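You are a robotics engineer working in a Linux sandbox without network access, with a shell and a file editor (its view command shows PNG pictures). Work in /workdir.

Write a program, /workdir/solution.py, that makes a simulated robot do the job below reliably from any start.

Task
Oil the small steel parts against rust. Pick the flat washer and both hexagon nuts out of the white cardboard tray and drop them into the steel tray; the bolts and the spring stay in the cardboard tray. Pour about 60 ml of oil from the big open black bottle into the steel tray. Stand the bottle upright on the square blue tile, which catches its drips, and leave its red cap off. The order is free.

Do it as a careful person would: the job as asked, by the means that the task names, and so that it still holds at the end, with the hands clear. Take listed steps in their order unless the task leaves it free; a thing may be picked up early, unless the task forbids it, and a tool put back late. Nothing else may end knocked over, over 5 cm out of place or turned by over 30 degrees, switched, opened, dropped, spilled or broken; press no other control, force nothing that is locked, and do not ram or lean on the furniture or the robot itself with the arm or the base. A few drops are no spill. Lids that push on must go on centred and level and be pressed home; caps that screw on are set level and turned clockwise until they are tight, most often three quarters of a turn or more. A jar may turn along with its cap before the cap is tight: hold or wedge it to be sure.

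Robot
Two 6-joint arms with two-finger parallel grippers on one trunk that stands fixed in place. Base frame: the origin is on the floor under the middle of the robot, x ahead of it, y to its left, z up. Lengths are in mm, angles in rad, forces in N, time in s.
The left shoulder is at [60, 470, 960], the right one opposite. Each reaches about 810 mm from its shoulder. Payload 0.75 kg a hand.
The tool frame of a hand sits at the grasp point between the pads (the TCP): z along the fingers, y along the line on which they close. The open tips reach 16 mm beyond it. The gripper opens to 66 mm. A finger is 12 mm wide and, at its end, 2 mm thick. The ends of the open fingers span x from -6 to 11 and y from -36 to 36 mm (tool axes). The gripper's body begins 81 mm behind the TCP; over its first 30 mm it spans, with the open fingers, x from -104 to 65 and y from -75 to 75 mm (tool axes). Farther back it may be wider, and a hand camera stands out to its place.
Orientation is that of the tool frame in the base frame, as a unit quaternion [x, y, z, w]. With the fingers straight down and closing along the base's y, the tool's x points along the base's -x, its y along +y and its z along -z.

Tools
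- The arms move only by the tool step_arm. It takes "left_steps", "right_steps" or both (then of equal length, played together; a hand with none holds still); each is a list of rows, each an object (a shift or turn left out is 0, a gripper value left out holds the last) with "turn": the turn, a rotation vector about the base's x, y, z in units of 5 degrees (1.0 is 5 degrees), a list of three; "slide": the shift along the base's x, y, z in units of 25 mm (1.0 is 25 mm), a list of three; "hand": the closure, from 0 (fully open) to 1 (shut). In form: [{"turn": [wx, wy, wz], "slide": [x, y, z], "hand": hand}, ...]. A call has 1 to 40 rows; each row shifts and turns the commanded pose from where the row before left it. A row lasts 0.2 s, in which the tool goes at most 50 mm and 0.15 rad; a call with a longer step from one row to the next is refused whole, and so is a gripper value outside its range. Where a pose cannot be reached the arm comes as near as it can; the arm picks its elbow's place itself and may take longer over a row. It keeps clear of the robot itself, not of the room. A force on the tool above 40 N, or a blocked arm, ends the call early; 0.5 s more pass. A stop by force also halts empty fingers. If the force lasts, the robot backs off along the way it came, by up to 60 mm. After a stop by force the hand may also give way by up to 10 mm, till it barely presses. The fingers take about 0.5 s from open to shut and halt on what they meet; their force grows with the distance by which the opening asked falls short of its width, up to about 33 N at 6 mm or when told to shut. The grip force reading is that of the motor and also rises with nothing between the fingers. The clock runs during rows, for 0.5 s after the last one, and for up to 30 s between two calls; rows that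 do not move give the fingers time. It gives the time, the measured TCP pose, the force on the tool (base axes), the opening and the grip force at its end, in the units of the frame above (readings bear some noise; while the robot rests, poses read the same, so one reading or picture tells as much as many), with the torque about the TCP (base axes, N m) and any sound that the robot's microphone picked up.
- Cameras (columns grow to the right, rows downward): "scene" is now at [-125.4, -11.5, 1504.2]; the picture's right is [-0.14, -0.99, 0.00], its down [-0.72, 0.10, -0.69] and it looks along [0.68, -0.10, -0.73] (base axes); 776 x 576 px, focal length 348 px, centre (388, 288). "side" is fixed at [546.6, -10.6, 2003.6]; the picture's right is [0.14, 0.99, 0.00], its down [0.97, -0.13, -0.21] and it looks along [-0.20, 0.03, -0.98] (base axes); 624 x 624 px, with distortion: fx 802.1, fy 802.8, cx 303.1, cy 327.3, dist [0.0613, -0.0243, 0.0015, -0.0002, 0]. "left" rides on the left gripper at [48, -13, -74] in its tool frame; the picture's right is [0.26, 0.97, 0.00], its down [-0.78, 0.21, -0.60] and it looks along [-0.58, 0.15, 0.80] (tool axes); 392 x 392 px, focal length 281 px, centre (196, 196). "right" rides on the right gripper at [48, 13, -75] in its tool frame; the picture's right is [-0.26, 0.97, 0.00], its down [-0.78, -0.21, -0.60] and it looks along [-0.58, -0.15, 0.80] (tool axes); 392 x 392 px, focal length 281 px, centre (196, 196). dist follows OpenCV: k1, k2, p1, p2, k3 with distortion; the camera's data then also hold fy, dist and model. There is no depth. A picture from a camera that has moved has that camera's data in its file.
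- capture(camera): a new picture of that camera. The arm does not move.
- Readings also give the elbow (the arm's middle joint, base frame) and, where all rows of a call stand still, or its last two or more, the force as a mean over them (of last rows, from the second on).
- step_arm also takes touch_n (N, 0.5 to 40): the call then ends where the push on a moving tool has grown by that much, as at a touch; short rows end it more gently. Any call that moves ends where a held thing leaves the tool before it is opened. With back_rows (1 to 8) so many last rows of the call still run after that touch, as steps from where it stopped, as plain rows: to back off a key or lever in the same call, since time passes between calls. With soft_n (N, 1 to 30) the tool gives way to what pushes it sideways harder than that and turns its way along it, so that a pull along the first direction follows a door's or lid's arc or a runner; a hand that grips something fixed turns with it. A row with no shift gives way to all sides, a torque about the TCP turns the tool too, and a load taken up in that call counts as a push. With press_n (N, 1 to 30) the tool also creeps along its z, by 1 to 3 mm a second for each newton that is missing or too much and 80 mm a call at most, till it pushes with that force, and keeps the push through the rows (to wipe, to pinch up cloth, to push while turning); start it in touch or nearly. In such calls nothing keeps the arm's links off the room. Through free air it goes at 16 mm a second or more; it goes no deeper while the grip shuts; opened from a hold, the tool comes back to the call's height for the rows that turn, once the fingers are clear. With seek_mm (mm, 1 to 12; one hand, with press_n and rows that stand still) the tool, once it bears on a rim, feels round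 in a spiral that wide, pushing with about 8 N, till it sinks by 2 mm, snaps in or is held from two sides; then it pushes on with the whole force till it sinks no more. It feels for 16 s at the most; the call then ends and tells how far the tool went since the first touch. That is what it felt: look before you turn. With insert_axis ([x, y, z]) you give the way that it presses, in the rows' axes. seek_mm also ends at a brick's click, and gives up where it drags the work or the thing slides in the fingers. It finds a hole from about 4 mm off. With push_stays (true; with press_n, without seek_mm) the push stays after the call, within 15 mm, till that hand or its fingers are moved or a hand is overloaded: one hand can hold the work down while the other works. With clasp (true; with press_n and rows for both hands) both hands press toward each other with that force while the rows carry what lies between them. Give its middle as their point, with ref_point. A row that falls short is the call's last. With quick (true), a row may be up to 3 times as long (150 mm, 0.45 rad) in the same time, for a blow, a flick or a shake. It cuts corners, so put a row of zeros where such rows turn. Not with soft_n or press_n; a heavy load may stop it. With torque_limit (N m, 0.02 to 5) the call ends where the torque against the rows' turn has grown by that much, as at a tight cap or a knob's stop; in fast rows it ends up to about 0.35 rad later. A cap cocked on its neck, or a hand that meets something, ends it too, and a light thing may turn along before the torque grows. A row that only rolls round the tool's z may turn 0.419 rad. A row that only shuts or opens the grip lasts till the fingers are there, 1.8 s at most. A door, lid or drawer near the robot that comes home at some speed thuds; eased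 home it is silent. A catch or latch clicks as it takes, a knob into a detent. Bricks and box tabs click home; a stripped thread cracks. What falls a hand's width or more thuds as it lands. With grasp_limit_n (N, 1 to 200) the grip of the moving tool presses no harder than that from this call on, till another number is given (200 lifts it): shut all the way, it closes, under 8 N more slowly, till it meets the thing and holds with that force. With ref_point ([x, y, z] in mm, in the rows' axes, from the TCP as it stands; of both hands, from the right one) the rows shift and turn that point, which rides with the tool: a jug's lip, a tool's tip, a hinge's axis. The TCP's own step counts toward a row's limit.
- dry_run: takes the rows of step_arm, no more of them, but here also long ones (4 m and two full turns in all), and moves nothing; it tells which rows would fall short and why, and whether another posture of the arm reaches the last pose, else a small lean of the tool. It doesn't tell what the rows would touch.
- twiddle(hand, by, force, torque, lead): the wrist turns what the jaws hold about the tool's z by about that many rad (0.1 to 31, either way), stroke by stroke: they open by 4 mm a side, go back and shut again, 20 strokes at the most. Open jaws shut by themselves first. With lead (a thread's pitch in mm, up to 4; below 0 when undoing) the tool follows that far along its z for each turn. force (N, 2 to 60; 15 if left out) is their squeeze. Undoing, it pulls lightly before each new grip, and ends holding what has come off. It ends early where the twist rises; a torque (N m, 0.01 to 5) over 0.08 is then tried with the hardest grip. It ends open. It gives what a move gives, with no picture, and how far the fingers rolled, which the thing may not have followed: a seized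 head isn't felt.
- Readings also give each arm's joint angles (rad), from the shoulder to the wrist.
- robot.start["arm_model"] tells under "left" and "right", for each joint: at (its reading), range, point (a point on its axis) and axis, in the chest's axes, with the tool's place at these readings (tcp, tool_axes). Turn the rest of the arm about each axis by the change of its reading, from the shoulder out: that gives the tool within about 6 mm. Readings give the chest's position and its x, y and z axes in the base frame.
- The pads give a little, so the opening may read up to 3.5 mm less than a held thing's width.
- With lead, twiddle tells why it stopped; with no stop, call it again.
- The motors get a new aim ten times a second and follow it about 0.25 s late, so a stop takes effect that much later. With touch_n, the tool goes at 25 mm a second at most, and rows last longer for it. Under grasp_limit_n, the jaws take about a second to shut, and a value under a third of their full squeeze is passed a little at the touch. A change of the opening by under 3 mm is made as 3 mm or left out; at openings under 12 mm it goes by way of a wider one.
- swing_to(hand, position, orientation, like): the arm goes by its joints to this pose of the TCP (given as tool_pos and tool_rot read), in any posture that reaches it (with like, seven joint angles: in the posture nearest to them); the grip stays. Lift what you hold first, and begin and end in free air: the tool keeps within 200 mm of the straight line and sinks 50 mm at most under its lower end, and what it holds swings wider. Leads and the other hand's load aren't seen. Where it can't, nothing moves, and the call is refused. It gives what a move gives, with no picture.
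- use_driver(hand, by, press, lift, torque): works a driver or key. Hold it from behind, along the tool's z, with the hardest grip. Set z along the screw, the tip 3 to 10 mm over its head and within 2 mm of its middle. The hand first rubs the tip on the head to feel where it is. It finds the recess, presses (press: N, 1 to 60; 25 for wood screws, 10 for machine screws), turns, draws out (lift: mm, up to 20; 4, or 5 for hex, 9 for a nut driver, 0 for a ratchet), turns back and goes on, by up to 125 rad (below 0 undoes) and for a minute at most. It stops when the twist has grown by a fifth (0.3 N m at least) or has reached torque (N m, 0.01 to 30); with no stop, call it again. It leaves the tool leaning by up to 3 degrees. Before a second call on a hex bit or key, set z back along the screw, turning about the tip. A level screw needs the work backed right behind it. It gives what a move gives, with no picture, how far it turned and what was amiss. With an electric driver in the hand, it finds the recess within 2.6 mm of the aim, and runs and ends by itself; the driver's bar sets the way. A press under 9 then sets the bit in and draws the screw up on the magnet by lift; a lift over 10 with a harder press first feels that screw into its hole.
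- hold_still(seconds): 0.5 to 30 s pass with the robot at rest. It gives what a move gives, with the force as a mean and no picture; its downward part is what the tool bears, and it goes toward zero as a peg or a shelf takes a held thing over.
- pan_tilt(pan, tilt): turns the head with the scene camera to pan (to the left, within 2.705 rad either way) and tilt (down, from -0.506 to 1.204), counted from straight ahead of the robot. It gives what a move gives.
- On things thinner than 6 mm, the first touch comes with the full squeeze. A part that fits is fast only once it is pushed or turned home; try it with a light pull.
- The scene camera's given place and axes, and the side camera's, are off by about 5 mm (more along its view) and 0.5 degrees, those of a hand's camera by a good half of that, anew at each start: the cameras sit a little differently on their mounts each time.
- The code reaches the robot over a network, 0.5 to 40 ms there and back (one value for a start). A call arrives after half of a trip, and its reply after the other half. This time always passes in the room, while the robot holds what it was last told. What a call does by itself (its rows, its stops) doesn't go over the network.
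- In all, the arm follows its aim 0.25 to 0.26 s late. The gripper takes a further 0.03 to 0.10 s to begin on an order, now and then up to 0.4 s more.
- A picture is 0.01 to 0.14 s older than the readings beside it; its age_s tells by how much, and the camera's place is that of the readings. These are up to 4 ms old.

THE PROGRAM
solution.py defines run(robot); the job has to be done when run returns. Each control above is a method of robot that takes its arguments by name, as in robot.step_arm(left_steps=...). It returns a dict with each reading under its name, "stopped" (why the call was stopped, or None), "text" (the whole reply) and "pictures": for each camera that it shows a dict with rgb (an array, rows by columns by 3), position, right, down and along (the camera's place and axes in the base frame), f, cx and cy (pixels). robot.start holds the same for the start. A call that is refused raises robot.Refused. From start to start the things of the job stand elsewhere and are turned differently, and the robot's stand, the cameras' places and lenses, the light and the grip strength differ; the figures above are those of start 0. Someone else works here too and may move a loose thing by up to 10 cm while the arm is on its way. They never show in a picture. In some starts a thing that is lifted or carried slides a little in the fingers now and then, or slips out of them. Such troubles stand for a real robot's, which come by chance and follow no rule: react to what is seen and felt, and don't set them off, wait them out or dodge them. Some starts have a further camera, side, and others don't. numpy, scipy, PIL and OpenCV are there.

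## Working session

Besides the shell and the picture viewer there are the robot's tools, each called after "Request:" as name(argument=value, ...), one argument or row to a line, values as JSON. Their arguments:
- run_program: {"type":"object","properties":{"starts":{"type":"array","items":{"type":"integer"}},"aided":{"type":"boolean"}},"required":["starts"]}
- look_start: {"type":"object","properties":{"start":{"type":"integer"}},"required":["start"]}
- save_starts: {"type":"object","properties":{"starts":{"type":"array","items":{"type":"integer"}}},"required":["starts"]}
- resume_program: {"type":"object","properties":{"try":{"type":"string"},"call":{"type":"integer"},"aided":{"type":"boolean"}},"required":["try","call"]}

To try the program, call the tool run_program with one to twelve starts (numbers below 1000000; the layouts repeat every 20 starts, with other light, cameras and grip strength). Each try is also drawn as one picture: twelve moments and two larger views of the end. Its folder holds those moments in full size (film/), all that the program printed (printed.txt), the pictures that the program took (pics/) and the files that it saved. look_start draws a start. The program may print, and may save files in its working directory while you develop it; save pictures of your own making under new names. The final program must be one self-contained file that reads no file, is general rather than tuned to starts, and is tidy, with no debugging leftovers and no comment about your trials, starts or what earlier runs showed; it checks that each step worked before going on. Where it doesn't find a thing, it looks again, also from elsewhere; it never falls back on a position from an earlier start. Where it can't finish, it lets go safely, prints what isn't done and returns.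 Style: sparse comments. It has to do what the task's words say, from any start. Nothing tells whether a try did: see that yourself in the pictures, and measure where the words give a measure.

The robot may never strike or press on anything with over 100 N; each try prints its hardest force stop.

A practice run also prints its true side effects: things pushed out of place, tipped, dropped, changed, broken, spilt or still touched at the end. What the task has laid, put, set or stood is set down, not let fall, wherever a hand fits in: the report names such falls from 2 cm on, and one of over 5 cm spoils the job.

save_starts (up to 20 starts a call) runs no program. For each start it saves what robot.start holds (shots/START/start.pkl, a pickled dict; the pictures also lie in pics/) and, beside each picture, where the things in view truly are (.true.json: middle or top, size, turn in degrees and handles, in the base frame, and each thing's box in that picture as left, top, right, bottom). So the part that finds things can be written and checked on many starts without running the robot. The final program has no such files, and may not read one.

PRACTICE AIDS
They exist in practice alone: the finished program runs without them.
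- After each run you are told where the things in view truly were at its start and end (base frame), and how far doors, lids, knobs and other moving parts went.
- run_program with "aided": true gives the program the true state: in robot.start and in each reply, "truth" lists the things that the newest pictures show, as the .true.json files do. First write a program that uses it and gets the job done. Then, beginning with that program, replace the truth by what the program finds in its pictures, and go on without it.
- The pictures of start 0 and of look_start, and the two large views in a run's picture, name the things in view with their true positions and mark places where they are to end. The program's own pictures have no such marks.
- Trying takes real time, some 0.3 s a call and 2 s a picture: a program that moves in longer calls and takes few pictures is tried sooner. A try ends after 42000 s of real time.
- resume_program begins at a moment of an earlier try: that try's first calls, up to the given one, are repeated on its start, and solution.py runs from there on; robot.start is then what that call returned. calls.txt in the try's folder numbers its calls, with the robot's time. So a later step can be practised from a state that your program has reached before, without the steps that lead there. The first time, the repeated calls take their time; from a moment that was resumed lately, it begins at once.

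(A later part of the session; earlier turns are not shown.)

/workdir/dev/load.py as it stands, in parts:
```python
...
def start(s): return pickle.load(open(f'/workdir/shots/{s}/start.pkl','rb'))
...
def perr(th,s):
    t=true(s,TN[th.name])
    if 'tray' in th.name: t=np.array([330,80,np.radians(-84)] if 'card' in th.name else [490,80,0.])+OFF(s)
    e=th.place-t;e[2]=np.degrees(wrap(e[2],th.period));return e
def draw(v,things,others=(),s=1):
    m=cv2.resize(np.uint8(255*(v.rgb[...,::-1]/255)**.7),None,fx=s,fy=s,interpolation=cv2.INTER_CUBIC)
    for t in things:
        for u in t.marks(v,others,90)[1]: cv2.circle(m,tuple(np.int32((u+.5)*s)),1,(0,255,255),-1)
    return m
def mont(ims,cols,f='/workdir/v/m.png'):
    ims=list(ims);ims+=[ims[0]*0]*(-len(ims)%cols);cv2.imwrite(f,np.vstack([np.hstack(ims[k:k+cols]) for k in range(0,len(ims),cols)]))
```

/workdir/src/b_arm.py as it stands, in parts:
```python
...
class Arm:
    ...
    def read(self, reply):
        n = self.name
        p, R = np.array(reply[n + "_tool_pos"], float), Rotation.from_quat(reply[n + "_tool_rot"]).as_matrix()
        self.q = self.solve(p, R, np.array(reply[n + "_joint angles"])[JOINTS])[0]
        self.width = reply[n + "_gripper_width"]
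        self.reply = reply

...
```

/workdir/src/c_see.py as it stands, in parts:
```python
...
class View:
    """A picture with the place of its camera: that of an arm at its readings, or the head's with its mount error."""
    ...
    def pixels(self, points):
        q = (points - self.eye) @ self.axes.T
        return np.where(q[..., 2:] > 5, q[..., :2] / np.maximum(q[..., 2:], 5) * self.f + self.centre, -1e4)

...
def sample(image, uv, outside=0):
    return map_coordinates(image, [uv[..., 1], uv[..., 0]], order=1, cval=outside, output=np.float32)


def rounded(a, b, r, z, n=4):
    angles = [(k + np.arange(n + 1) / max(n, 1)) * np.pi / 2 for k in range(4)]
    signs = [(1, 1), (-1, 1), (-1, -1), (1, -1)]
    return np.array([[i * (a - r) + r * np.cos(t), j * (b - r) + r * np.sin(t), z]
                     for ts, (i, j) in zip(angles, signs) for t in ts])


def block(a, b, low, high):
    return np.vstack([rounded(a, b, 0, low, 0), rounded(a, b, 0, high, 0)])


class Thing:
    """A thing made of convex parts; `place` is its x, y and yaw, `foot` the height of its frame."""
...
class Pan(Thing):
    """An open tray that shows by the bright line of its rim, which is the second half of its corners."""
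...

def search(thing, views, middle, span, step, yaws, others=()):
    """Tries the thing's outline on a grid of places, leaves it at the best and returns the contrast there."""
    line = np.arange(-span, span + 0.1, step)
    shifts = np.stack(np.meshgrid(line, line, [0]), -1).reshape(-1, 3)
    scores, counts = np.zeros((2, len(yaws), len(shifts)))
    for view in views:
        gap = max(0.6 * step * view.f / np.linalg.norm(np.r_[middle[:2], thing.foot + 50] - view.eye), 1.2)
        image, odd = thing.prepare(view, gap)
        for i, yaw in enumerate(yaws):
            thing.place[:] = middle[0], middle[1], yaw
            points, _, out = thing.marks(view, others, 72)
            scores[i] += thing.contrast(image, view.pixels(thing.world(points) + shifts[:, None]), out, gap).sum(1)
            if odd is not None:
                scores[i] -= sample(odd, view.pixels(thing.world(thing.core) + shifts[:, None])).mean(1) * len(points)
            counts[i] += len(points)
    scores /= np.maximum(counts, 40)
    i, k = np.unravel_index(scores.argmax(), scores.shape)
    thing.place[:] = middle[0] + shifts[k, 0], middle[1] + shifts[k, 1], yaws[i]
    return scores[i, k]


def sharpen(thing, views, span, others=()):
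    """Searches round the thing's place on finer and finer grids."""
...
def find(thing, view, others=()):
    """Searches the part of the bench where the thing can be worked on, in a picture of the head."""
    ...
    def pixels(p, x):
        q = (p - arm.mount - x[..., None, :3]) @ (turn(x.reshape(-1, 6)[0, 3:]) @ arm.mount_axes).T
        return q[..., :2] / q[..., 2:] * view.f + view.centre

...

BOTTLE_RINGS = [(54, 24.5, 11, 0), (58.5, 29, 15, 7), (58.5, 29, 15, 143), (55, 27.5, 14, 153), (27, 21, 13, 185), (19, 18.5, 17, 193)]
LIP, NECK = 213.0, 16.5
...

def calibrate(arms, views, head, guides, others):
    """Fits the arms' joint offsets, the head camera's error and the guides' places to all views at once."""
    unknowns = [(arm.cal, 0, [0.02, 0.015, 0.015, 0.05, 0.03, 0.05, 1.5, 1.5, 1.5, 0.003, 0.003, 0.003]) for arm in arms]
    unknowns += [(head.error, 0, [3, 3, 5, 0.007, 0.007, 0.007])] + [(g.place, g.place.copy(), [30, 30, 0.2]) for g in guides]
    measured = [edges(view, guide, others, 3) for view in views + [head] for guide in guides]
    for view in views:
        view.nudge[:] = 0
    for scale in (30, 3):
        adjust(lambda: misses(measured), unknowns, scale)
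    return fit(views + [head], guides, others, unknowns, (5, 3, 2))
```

View /workdir/v/m.png

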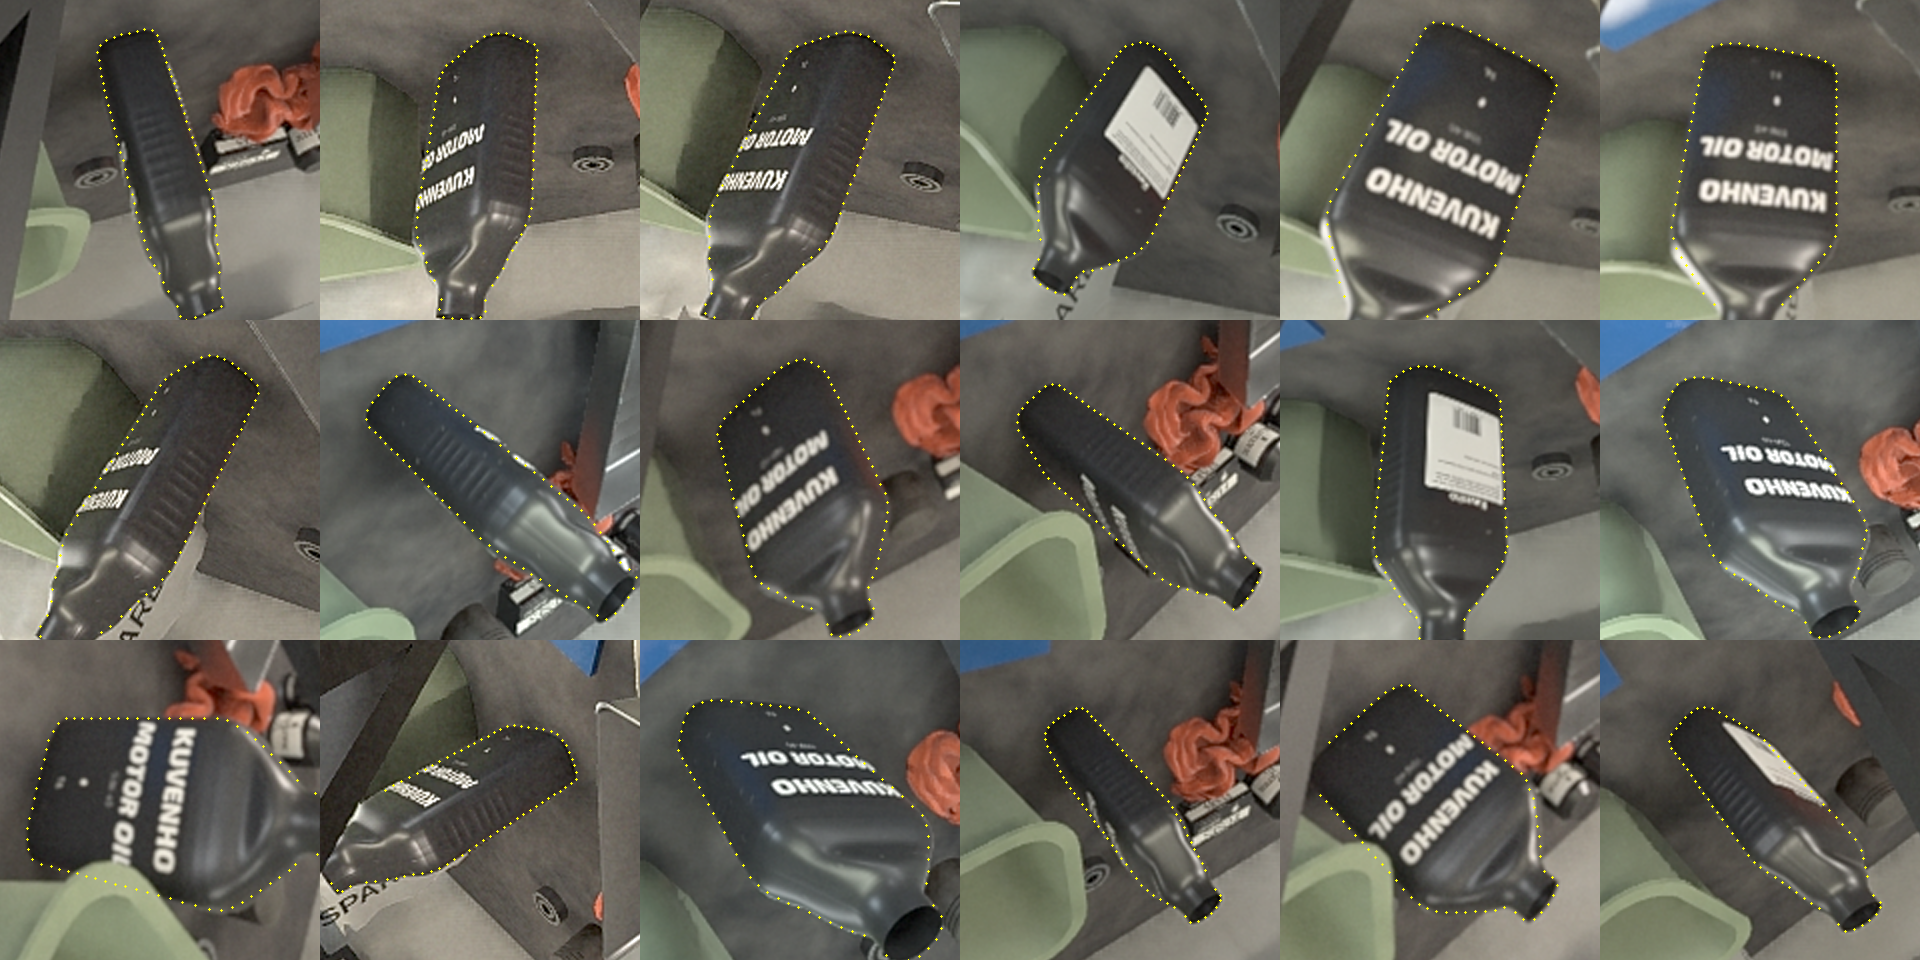

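```bash
cd /workdir && python3 - <<'EOF'
s=open('src/c_see.py').read()
a=s.index("BOTTLE_RINGS = ");b=s.index("def calibrate")
s=s[:a]+s[b:]
s=s.replace('''def search(thing''','''LIP, NECK = 209.5, 16.4


class Bottle(Thing):
    """The oil bottle: dark but for its label, with a black mouth."""

    core = np.array([[x, y, LIP] for x, y in ((0, 0), (7, 0), (-7, 0), (0, 7), (0, -7))] + [[0, 0, z] for z in (30, 60, 90)])

    def __init__(self):
        rings = [(50, 23, 12, 0), (58, 25.3, 16, 5), (58, 25.3, 16, 142.5), (53, 24.7, 15, 152.5), (27.5, 19.3, 13, 183.5), (18, 18, 17, 191)]
        body = np.vstack([rounded(*ring) for ring in rings] + [block(16, 28, 8, 140)])
        neck = np.vstack([rounded(NECK, NECK, NECK, z, 6) for z in (190, LIP)])
        super().__init__("oil bottle", [body, neck], "dark", np.pi)

    def prepare(self, view, gap):
        grey = view.rgb.mean(2)
        ratio = grey / np.median(grey)
        odd = np.where(ratio > 2.2, 0.5, np.clip((ratio - 0.25) / 0.65, 0, 1)) * 0.25 - 0.15
        return super().prepare(view, gap)[0], None if view.arm else odd

    def contrast(self, image, uv, out, gap):
        step = np.nan_to_num(sample(image, uv - gap * out, np.nan) - sample(image, uv + gap * out, np.nan))
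        return np.where(step < -0.45, 0.1, 0.3 * np.tanh(np.maximum(step, -0.1) / 0.3))


def make_things():
    tile = Thing("blue tile", [block(75, 75, 7.2, 7.8)], "blue", np.pi / 2)
    card = Thing("cardboard tray", [block(100, 55, 0, 40)], "light", np.pi)
    steel = Pan("steel tray", [np.vstack([rounded(126, 75, 6, 40), rounded(134, 84, 9, 85)])], "line", np.pi)
    return tile, card, steel, Bottle()


def search(thing''')
open('src/c_see.py','w').write(s)
EOF
cat > dev/t1.py <<'EOF'
exec(open('/workdir/dev/load.py').read())
for s in map(int,sys.argv[1:]):
    v=View(start(s)['pictures']['scene'],error=np.zeros(6));T=make_things();t0=time.time();o=f'{s:3d} '
    for th in T:
        sc=find(th,v);e=perr(th,s)
        if th is T[0]: e0=e*[1,1,0]
        if th not in T[:2]: o+=f'| {th.name[:5]} {sc:.2f} {(e-e0).round(0)} '
    print(o)
EOF
(python3 dev/t1.py $(seq 0 19) > /tmp/a.txt &  python3 dev/t1.py 21 22 24 28 29 31 33 34 35 36 39 40 41 48 51 53 54 55 56 59 > /tmp/b.txt; wait); paste /tmp/a.txt /tmp/b.txt
```

```text
  0 | steel 0.14 [ 1. -2.  0.] | oil b 0.30 [-1. -2.  1.] 	 21 | steel 0.13 [ 0. -2. -1.] | oil b 0.32 [ 4. -1.  1.] 
  1 | steel 0.14 [2. 4. 2.] | oil b 0.32 [7. 1. 2.] 	 22 | steel 0.11 [ 1. -2.  0.] | oil b 0.34 [-3.  2.  1.] 
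  2 | steel 0.15 [-0. -4.  0.] | oil b 0.33 [-4.  0. -1.] 	 24 | steel 0.17 [ 4. -3. -1.] | oil b 0.30 [-1. -2.  1.] 
  3 | steel 0.19 [2. 4. 1.] | oil b 0.32 [ 3.  2. -6.] 	 28 | steel 0.11 [-3.  2.  1.] | oil b 0.32 [ 1.  1. -5.] 
  4 | steel 0.13 [-2. -1.  1.] | oil b 0.31 [ 1.  1. -0.] 	 29 | steel 0.15 [ 2. -2.  1.] | oil b 0.29 [2. 0. 4.] 
  5 | steel 0.13 [1. 8. 3.] | oil b 0.34 [6. 1. 2.] 	 31 | steel 0.11 [-3. -1.  1.] | oil b 0.24 [-29.  34.  44.] 
  6 | steel 0.12 [2. 5. 1.] | oil b 0.28 [ 2.  2. -1.] 	 33 | steel 0.17 [-1. -3.  0.] | oil b 0.34 [-3.  0.  0.] 
  7 | steel 0.16 [2. 0. 0.] | oil b 0.34 [ 3. -0.  0.] 	 34 | steel 0.17 [-2. -0.  0.] | oil b 0.31 [-1.  3. -1.] 
  8 | steel 0.12 [4. 6. 2.] | oil b 0.32 [ 6. -0. -6.] 	 35 | steel 0.17 [4. 2. 1.] | oil b 0.31 [3. 1. 1.] 
  9 | steel 0.13 [3. 5. 2.] | oil b 0.30 [8. 4. 7.] 	 36 | steel 0.18 [ 6. -4. -0.] | oil b 0.29 [ 1. -3. -3.] 
 10 | steel 0.17 [2. 3. 0.] | oil b 0.31 [ 2.  1. -3.] 	 39 | steel 0.09 [9. 3. 2.] | oil b 0.31 [ 8. -4. -1.] 
 11 | steel 0.09 [-3. -4. -1.] | oil b 0.26 [-3.  0.  6.] 	 40 | steel 0.11 [ 2. -4. -1.] | oil b 0.29 [-1. -2. -1.] 
 12 | steel 0.12 [-1. -2.  0.] | oil b 0.33 [-5.  0.  1.] 	 41 | steel 0.15 [-5. -1.  0.] | oil b 0.34 [3. 1. 3.] 
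 13 | steel 0.13 [ 0. -3.  0.] | oil b 0.30 [-2.  1.  1.] 	 48 | steel 0.17 [ 2. -0.  0.] | oil b 0.32 [ 2.  0. -2.] 
 14 | steel 0.11 [ 1. -4. -0.] | oil b 0.32 [ 1. -1. -4.] 	 51 | steel 0.19 [ 4. -1. -0.] | oil b 0.28 [ 4. -1.  1.] 
 15 | steel 0.17 [0. 1. 1.] | oil b 0.32 [ 3.  2. -1.] 	 53 | steel 0.15 [ 1. -2. -0.] | oil b 0.31 [-2.  4.  9.] 
 16 | steel 0.09 [3. 5. 2.] | oil b 0.29 [  8.  -9. -14.] 	 54 | steel 0.10 [10.  8.  3.] | oil b 0.31 [ 9.  1. -1.] 
 17 | steel 0.19 [ 2. -0.  0.] | oil b 0.32 [ 4. -1. -2.] 	 55 | steel 0.13 [-2. -2.  0.] | oil b 0.32 [-0.  3.  0.] 
 18 | steel 0.19 [ 2. -1.  0.] | oil b 0.33 [-0. -0. -1.] 	 56 | steel 0.07 [-50.  46.  89.] | oil b 0.29 [-1. -4. -5.] 
 19 | steel 0.12 [ 0. -4.  1.] | oil b 0.33 [-5.  1.  2.] 	 59 | steel 0.17 [ 1. -1. -0.] | oil b 0.32 [1. 0. 2.] 
```

```bash
cd /workdir && cat > /tmp/t.py <<'EOF'
exec(open('/workdir/dev/load.py').read())
ims=[]
for s,k in((31,3),(56,2),(16,3),(11,2)):
    v=View(start(s)['pictures']['scene'],error=np.zeros(6));T=make_things();b=T[k]
    find(T[0],v);e=perr(T[0],s)*[1,1,0]
    print(s,find(b,v),perr(b,s));u=np.int32(v.pixels(b.at+[0,0,80]));crop=lambda m,k=3:m[(u[1]-75)*k:(u[1]+75)*k,(u[0]-75)*k:(u[0]+75)*k]
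    m1=crop(draw(v,[b],s=3));d=perr(b,s);b.place-=[d[0],d[1],np.radians(d[2])];b.place+=e;print(sharpen(b,[v],10),perr(b,s));ims.append(np.vstack([m1,crop(draw(v,[b],s=3))]))
mont(ims,4)
EOF
python3 /tmp/t.py
```

```text
31 0.23756892927761736 [-32.94  37.    43.92]
0.26587283200231093 [-4.9   2.84  3.06]
56 0.0696857041782803 [-55.84  49.6   89.38]
0.11405505074395074 [-7.34 -1.06 -0.76]
16 0.2872329485618462 [ 15.2  -16.9  -14.19]
0.28391265869140625 [14.34 -6.9   2.29]
11 0.08979316552480061 [-16.1   -1.5   -0.73]
0.08903992176055908 [-16.    -2.16  -0.76]
```

View /workdir/v/m.png

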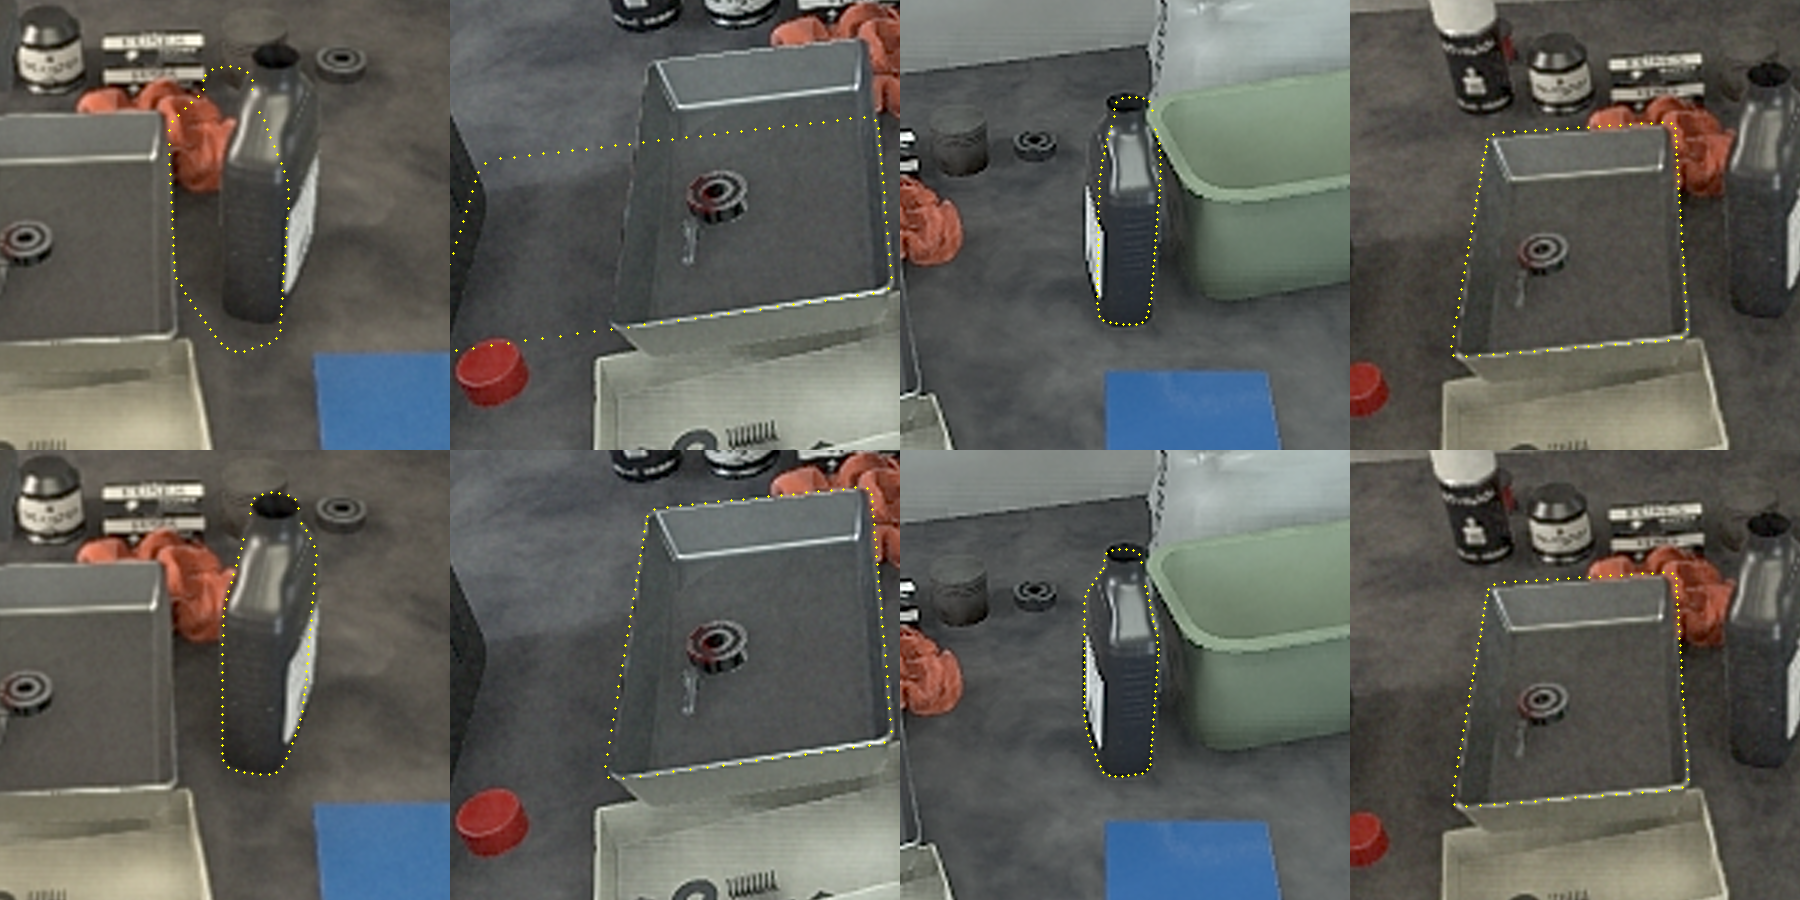

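```bash
cd /workdir && ls . src dev runs && cat src/a_head.py src/b_arm.py
```

```text
.:
dev
pics
runs
shots
solution.py
src
start0
summ.py
v

dev:
a1.py
a2.py
a3.py
a4.py
a5.py
b1.py
botviews.pkl
cal.pkl
dbg.py
e1.py
e2.py
e3.py
e4.py
e5.py
e6.py
edge.py
f1.py
f2.py
fake.py
feas.py
full14.pkl
full2.pkl
full7.pkl
kin.py
load.py
mont.py
ov.py
s1.py
t1.py
t2.py
t3.py
t4.py
t5.py
xlib.py

runs:
002_start1
003_start2
004_start2
005_start14
005_start2
005_start7
006_start2
007_start2
008_start2
009_start2

src:
a_head.py
b_arm.py
c_see.py
"""Oil the small steel parts: nuts and washer into the steel tray, 60 ml of oil over them, bottle onto the tile."""
import cv2
import numpy as np
from scipy.ndimage import gaussian_filter1d, map_coordinates
from scipy.optimize import least_squares
from scipy.spatial import ConvexHull
from scipy.spatial.transform import Rotation

BENCH = 910.0
UP = np.array([0.0, 0.0, 1.0])
JOINTS = [0, 1, 3, 4, 5, 6]


class Trouble(Exception):
    pass


def unit(v):
    v = np.asarray(v, float)
    return v / (np.linalg.norm(v, axis=-1, keepdims=True) + 1e-12)


def turn(v):
    a = np.sqrt(v[0] ** 2 + v[1] ** 2 + v[2] ** 2)
    if a < 1e-12:
        return np.eye(3)
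    k = np.array([[0, -v[2], v[1]], [v[2], 0, -v[0]], [-v[1], v[0], 0]]) / a
    return np.eye(3) + np.sin(a) * k + (1 - np.cos(a)) * k @ k


def rotvec(R):
    return Rotation.from_matrix(R).as_rotvec()


def yawed(a):
    return turn([0, 0, a])


def heading(a):
    return np.array([np.cos(a), np.sin(a), 0.0])


def frame(z, x_hint):
    z = unit(z)
    x = unit(x_hint - z * (np.asarray(x_hint) @ z))
    return np.column_stack([x, np.cross(z, x), z])


def wrap(a, period=2 * np.pi):
    return (a + period / 2) % period - period / 2


# ---------------------------------------------------------------- arms

class Arm:
    """One arm. `q` are the motor readings; `pose` gives where the fingers truly are, by the calibration `cal`."""

    def __init__(self, robot, name):
        self.robot, self.name = robot, name
        start = robot.start
        model = start["arm_model"][name]
        axes, origin = np.array(start["chest axes"], float).T, np.array(start["chest position"], float)
        self.at = np.array(model["at"])[JOINTS]
        self.range = np.array(model["range"])[JOINTS]
        self.points = np.array(model["point"])[JOINTS] @ axes.T + origin
        self.axes = unit(np.array(model["axis"])[JOINTS] @ axes.T)
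        self.tcp = axes @ np.array(model["tcp"]) + origin
        self.tool = Rotation.from_matrix(axes @ np.array(model["tool_axes"]).T).as_matrix()
        self.shoulder = self.points[1]
        picture = start["pictures"][name]
        self.mount = self.tool.T @ (np.array(picture["position"]) - self.tcp)
        self.mount_axes = picture_axes(picture) @ self.tool
        self.cal = np.zeros(12)           # joint offsets, then shift and turn of the hand
        self.load = 0.0
        self.q = self.at.copy()
        self.read(start)
        self.side = np.zeros(6)           # where each joint stands in its friction band
        self.bias = np.array([0, -0.012, -0.006, 0, 0, 0])
        self.aim = self.q + self.bias
        self.goal = self.q.copy()

    def chain(self, q):
        R, t, points, axes = np.eye(3), np.zeros(3), [], []
        for p, a, d in zip(self.points, self.axes, q - self.at):
            points.append(R @ p + t)
            axes.append(R @ a)
            Q = turn(a * d)
            t, R = t + R @ (p - Q @ p), R @ Q
        return R @ self.tcp + t, R @ self.tool, np.array(points), np.array(axes)

    def solve(self, p, R, q):
        for _ in range(40):
            p0, R0, points, axes = self.chain(q)
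            error = np.r_[p - p0, 200 * rotvec(R @ R0.T)]
            if np.abs(error).max() < 0.01:
                break
            J = np.vstack([np.cross(axes, p0 - points).T, 200 * axes.T])
            step = np.linalg.solve(J.T @ J + 4 * np.eye(6), J.T @ error)
            q = np.clip(q + step / max(1, np.abs(step).max() / 0.4), self.range[:, 0], self.range[:, 1])
        return q, np.abs(error).max()

    def pose(self, q=None):
        p, R = self.chain((self.q if q is None else q) + self.cal[:6])[:2]
        return p + R @ self.cal[6:9], R @ turn(self.cal[9:])

    def camera(self, q):
        p, R = self.pose(q)
        return p + R @ self.mount, self.mount_axes @ R.T

    def joints_for(self, p, R, seed=None):
        seed = self.goal if seed is None else seed
        R = R @ turn(-self.cal[9:])
        q, error = self.solve(p - R @ self.cal[6:9], R, seed + self.cal[:6])
        q = q - self.cal[:6]
        inside = (q > self.range[:, 0] + 0.04).all() and (q < self.range[:, 1] - 0.04).all()
        return q if error < 0.3 and inside and q[2] > 0.33 else None

    def read(self, reply):
        n = self.name
        p, R = np.array(reply[n + "_tool_pos"], float), Rotation.from_quat(reply[n + "_tool_rot"]).as_matrix()
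        self.q = self.solve(p, R, np.array(reply[n + "_joint angles"])[JOINTS])[0]
        self.width = reply[n + "_gripper_width"]
        self.reply = reply

    def band(self, q):
        p, _, points, _ = self.chain(q)
        reach = np.linalg.norm((points[4] - self.shoulder)[:2])
        extra = self.load * np.linalg.norm((p - self.shoulder)[:2]) / 1000
        return np.array([3, 5 + reach / 38 + 1.4 * extra, 8 + 1.2 * extra, 5 + 0.5 * extra, 4.5 + 0.5 * extra, 3]) / 1000

    def play(self, path, hand=None, rest=0, **options):
        """Runs through the joint positions in `path`, one a row, leading each joint by its friction."""
        last, before, side = self.q, self.q, self.side.copy()
        rows, aim = [], self.aim
        for q in path:
            moving = np.abs(q - last) > 0.0012
            side = np.where(moving, np.sign(q - last), side)
            last = np.where(moving, q, last)
            aim, old = last + self.bias + side * self.band(q), aim
            rows += self.rows(old, aim)
        if not rows:
            rows = [{}]
        if hand is not None:
            rows[0]["hand"] = float(np.clip(1 - hand / 66, 0, 1))
        rows += [{} for _ in range(rest)]
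        for i in range(0, len(rows), 40):
            self.read(self.robot.step_arm(**{self.name + "_steps": rows[i:i + 40]}, **options))
            if self.reply["stopped"]:
                self.aim, self.goal, self.side = self.q + self.bias, self.q.copy(), np.zeros(6)
                return False
        band = self.band(self.q)
        moved = (np.abs(self.q - before) > 0.002) & (np.abs(last - before) > 0.002)
        stand = (aim - self.q - self.bias) / band
        self.side = np.where(moved, side, np.clip(stand, -1, 1))
        self.bias = aim - self.q - self.side * band
        self.aim = aim
        if len(path):
            self.goal = path[-1]
        return True

    def rows(self, q0, q1):
        (p0, R0), (p1, R1) = self.chain(q0)[:2], self.chain(q1)[:2]
        slide, spin = p1 - p0, rotvec(R1 @ R0.T)
        n = int(max(np.linalg.norm(slide) / 48, np.linalg.norm(spin) / 0.145)) + 1
        return [{"slide": (slide / 25 / n).tolist(), "turn": (np.degrees(spin) / 5 / n).tolist()} for _ in range(n)]

    def line(self, p, R, step=25, q=None):
        q = self.goal if q is None else q
        p0, R0 = self.pose(q)
        spin = rotvec(R @ R0.T)
        n = int(max(np.linalg.norm(p - p0), 250 * np.linalg.norm(spin)) / step) + 1
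        path = []
        for t in np.arange(1, n + 1) / n:
            q = self.joints_for(p0 + t * (p - p0), turn(t * spin) @ R0, q)
            if q is None:
                raise Trouble(f"the {self.name} arm cannot reach {np.round(p)}")
            path.append(q)
        return path

    def swing(self, q1, q=None, step=28):
        q = self.goal if q is None else q
        n = int(np.abs((q1 - q) * [600, 550, 450, 280, 280, 240]).max() / step) + 1
        return [q + t * (q1 - q) for t in np.arange(1, n + 1) / n]

    def settle(self, within=0.7, tries=4):
        for _ in range(tries):
            (p0, R0), (p1, R1) = self.pose(), self.pose(self.goal)
            if np.linalg.norm(p1 - p0) < within and np.linalg.norm(rotvec(R1 @ R0.T)) < within / 100:
                break
            self.play([self.goal], rest=1)

    def grip(self, opening, **options):
        self.play([], hand=opening, rest=2, **options)
        return self.width


def picture_axes(picture):
    return Rotation.from_matrix(np.array([picture["right"], picture["down"], picture["along"]], float)).as_matrix()
```

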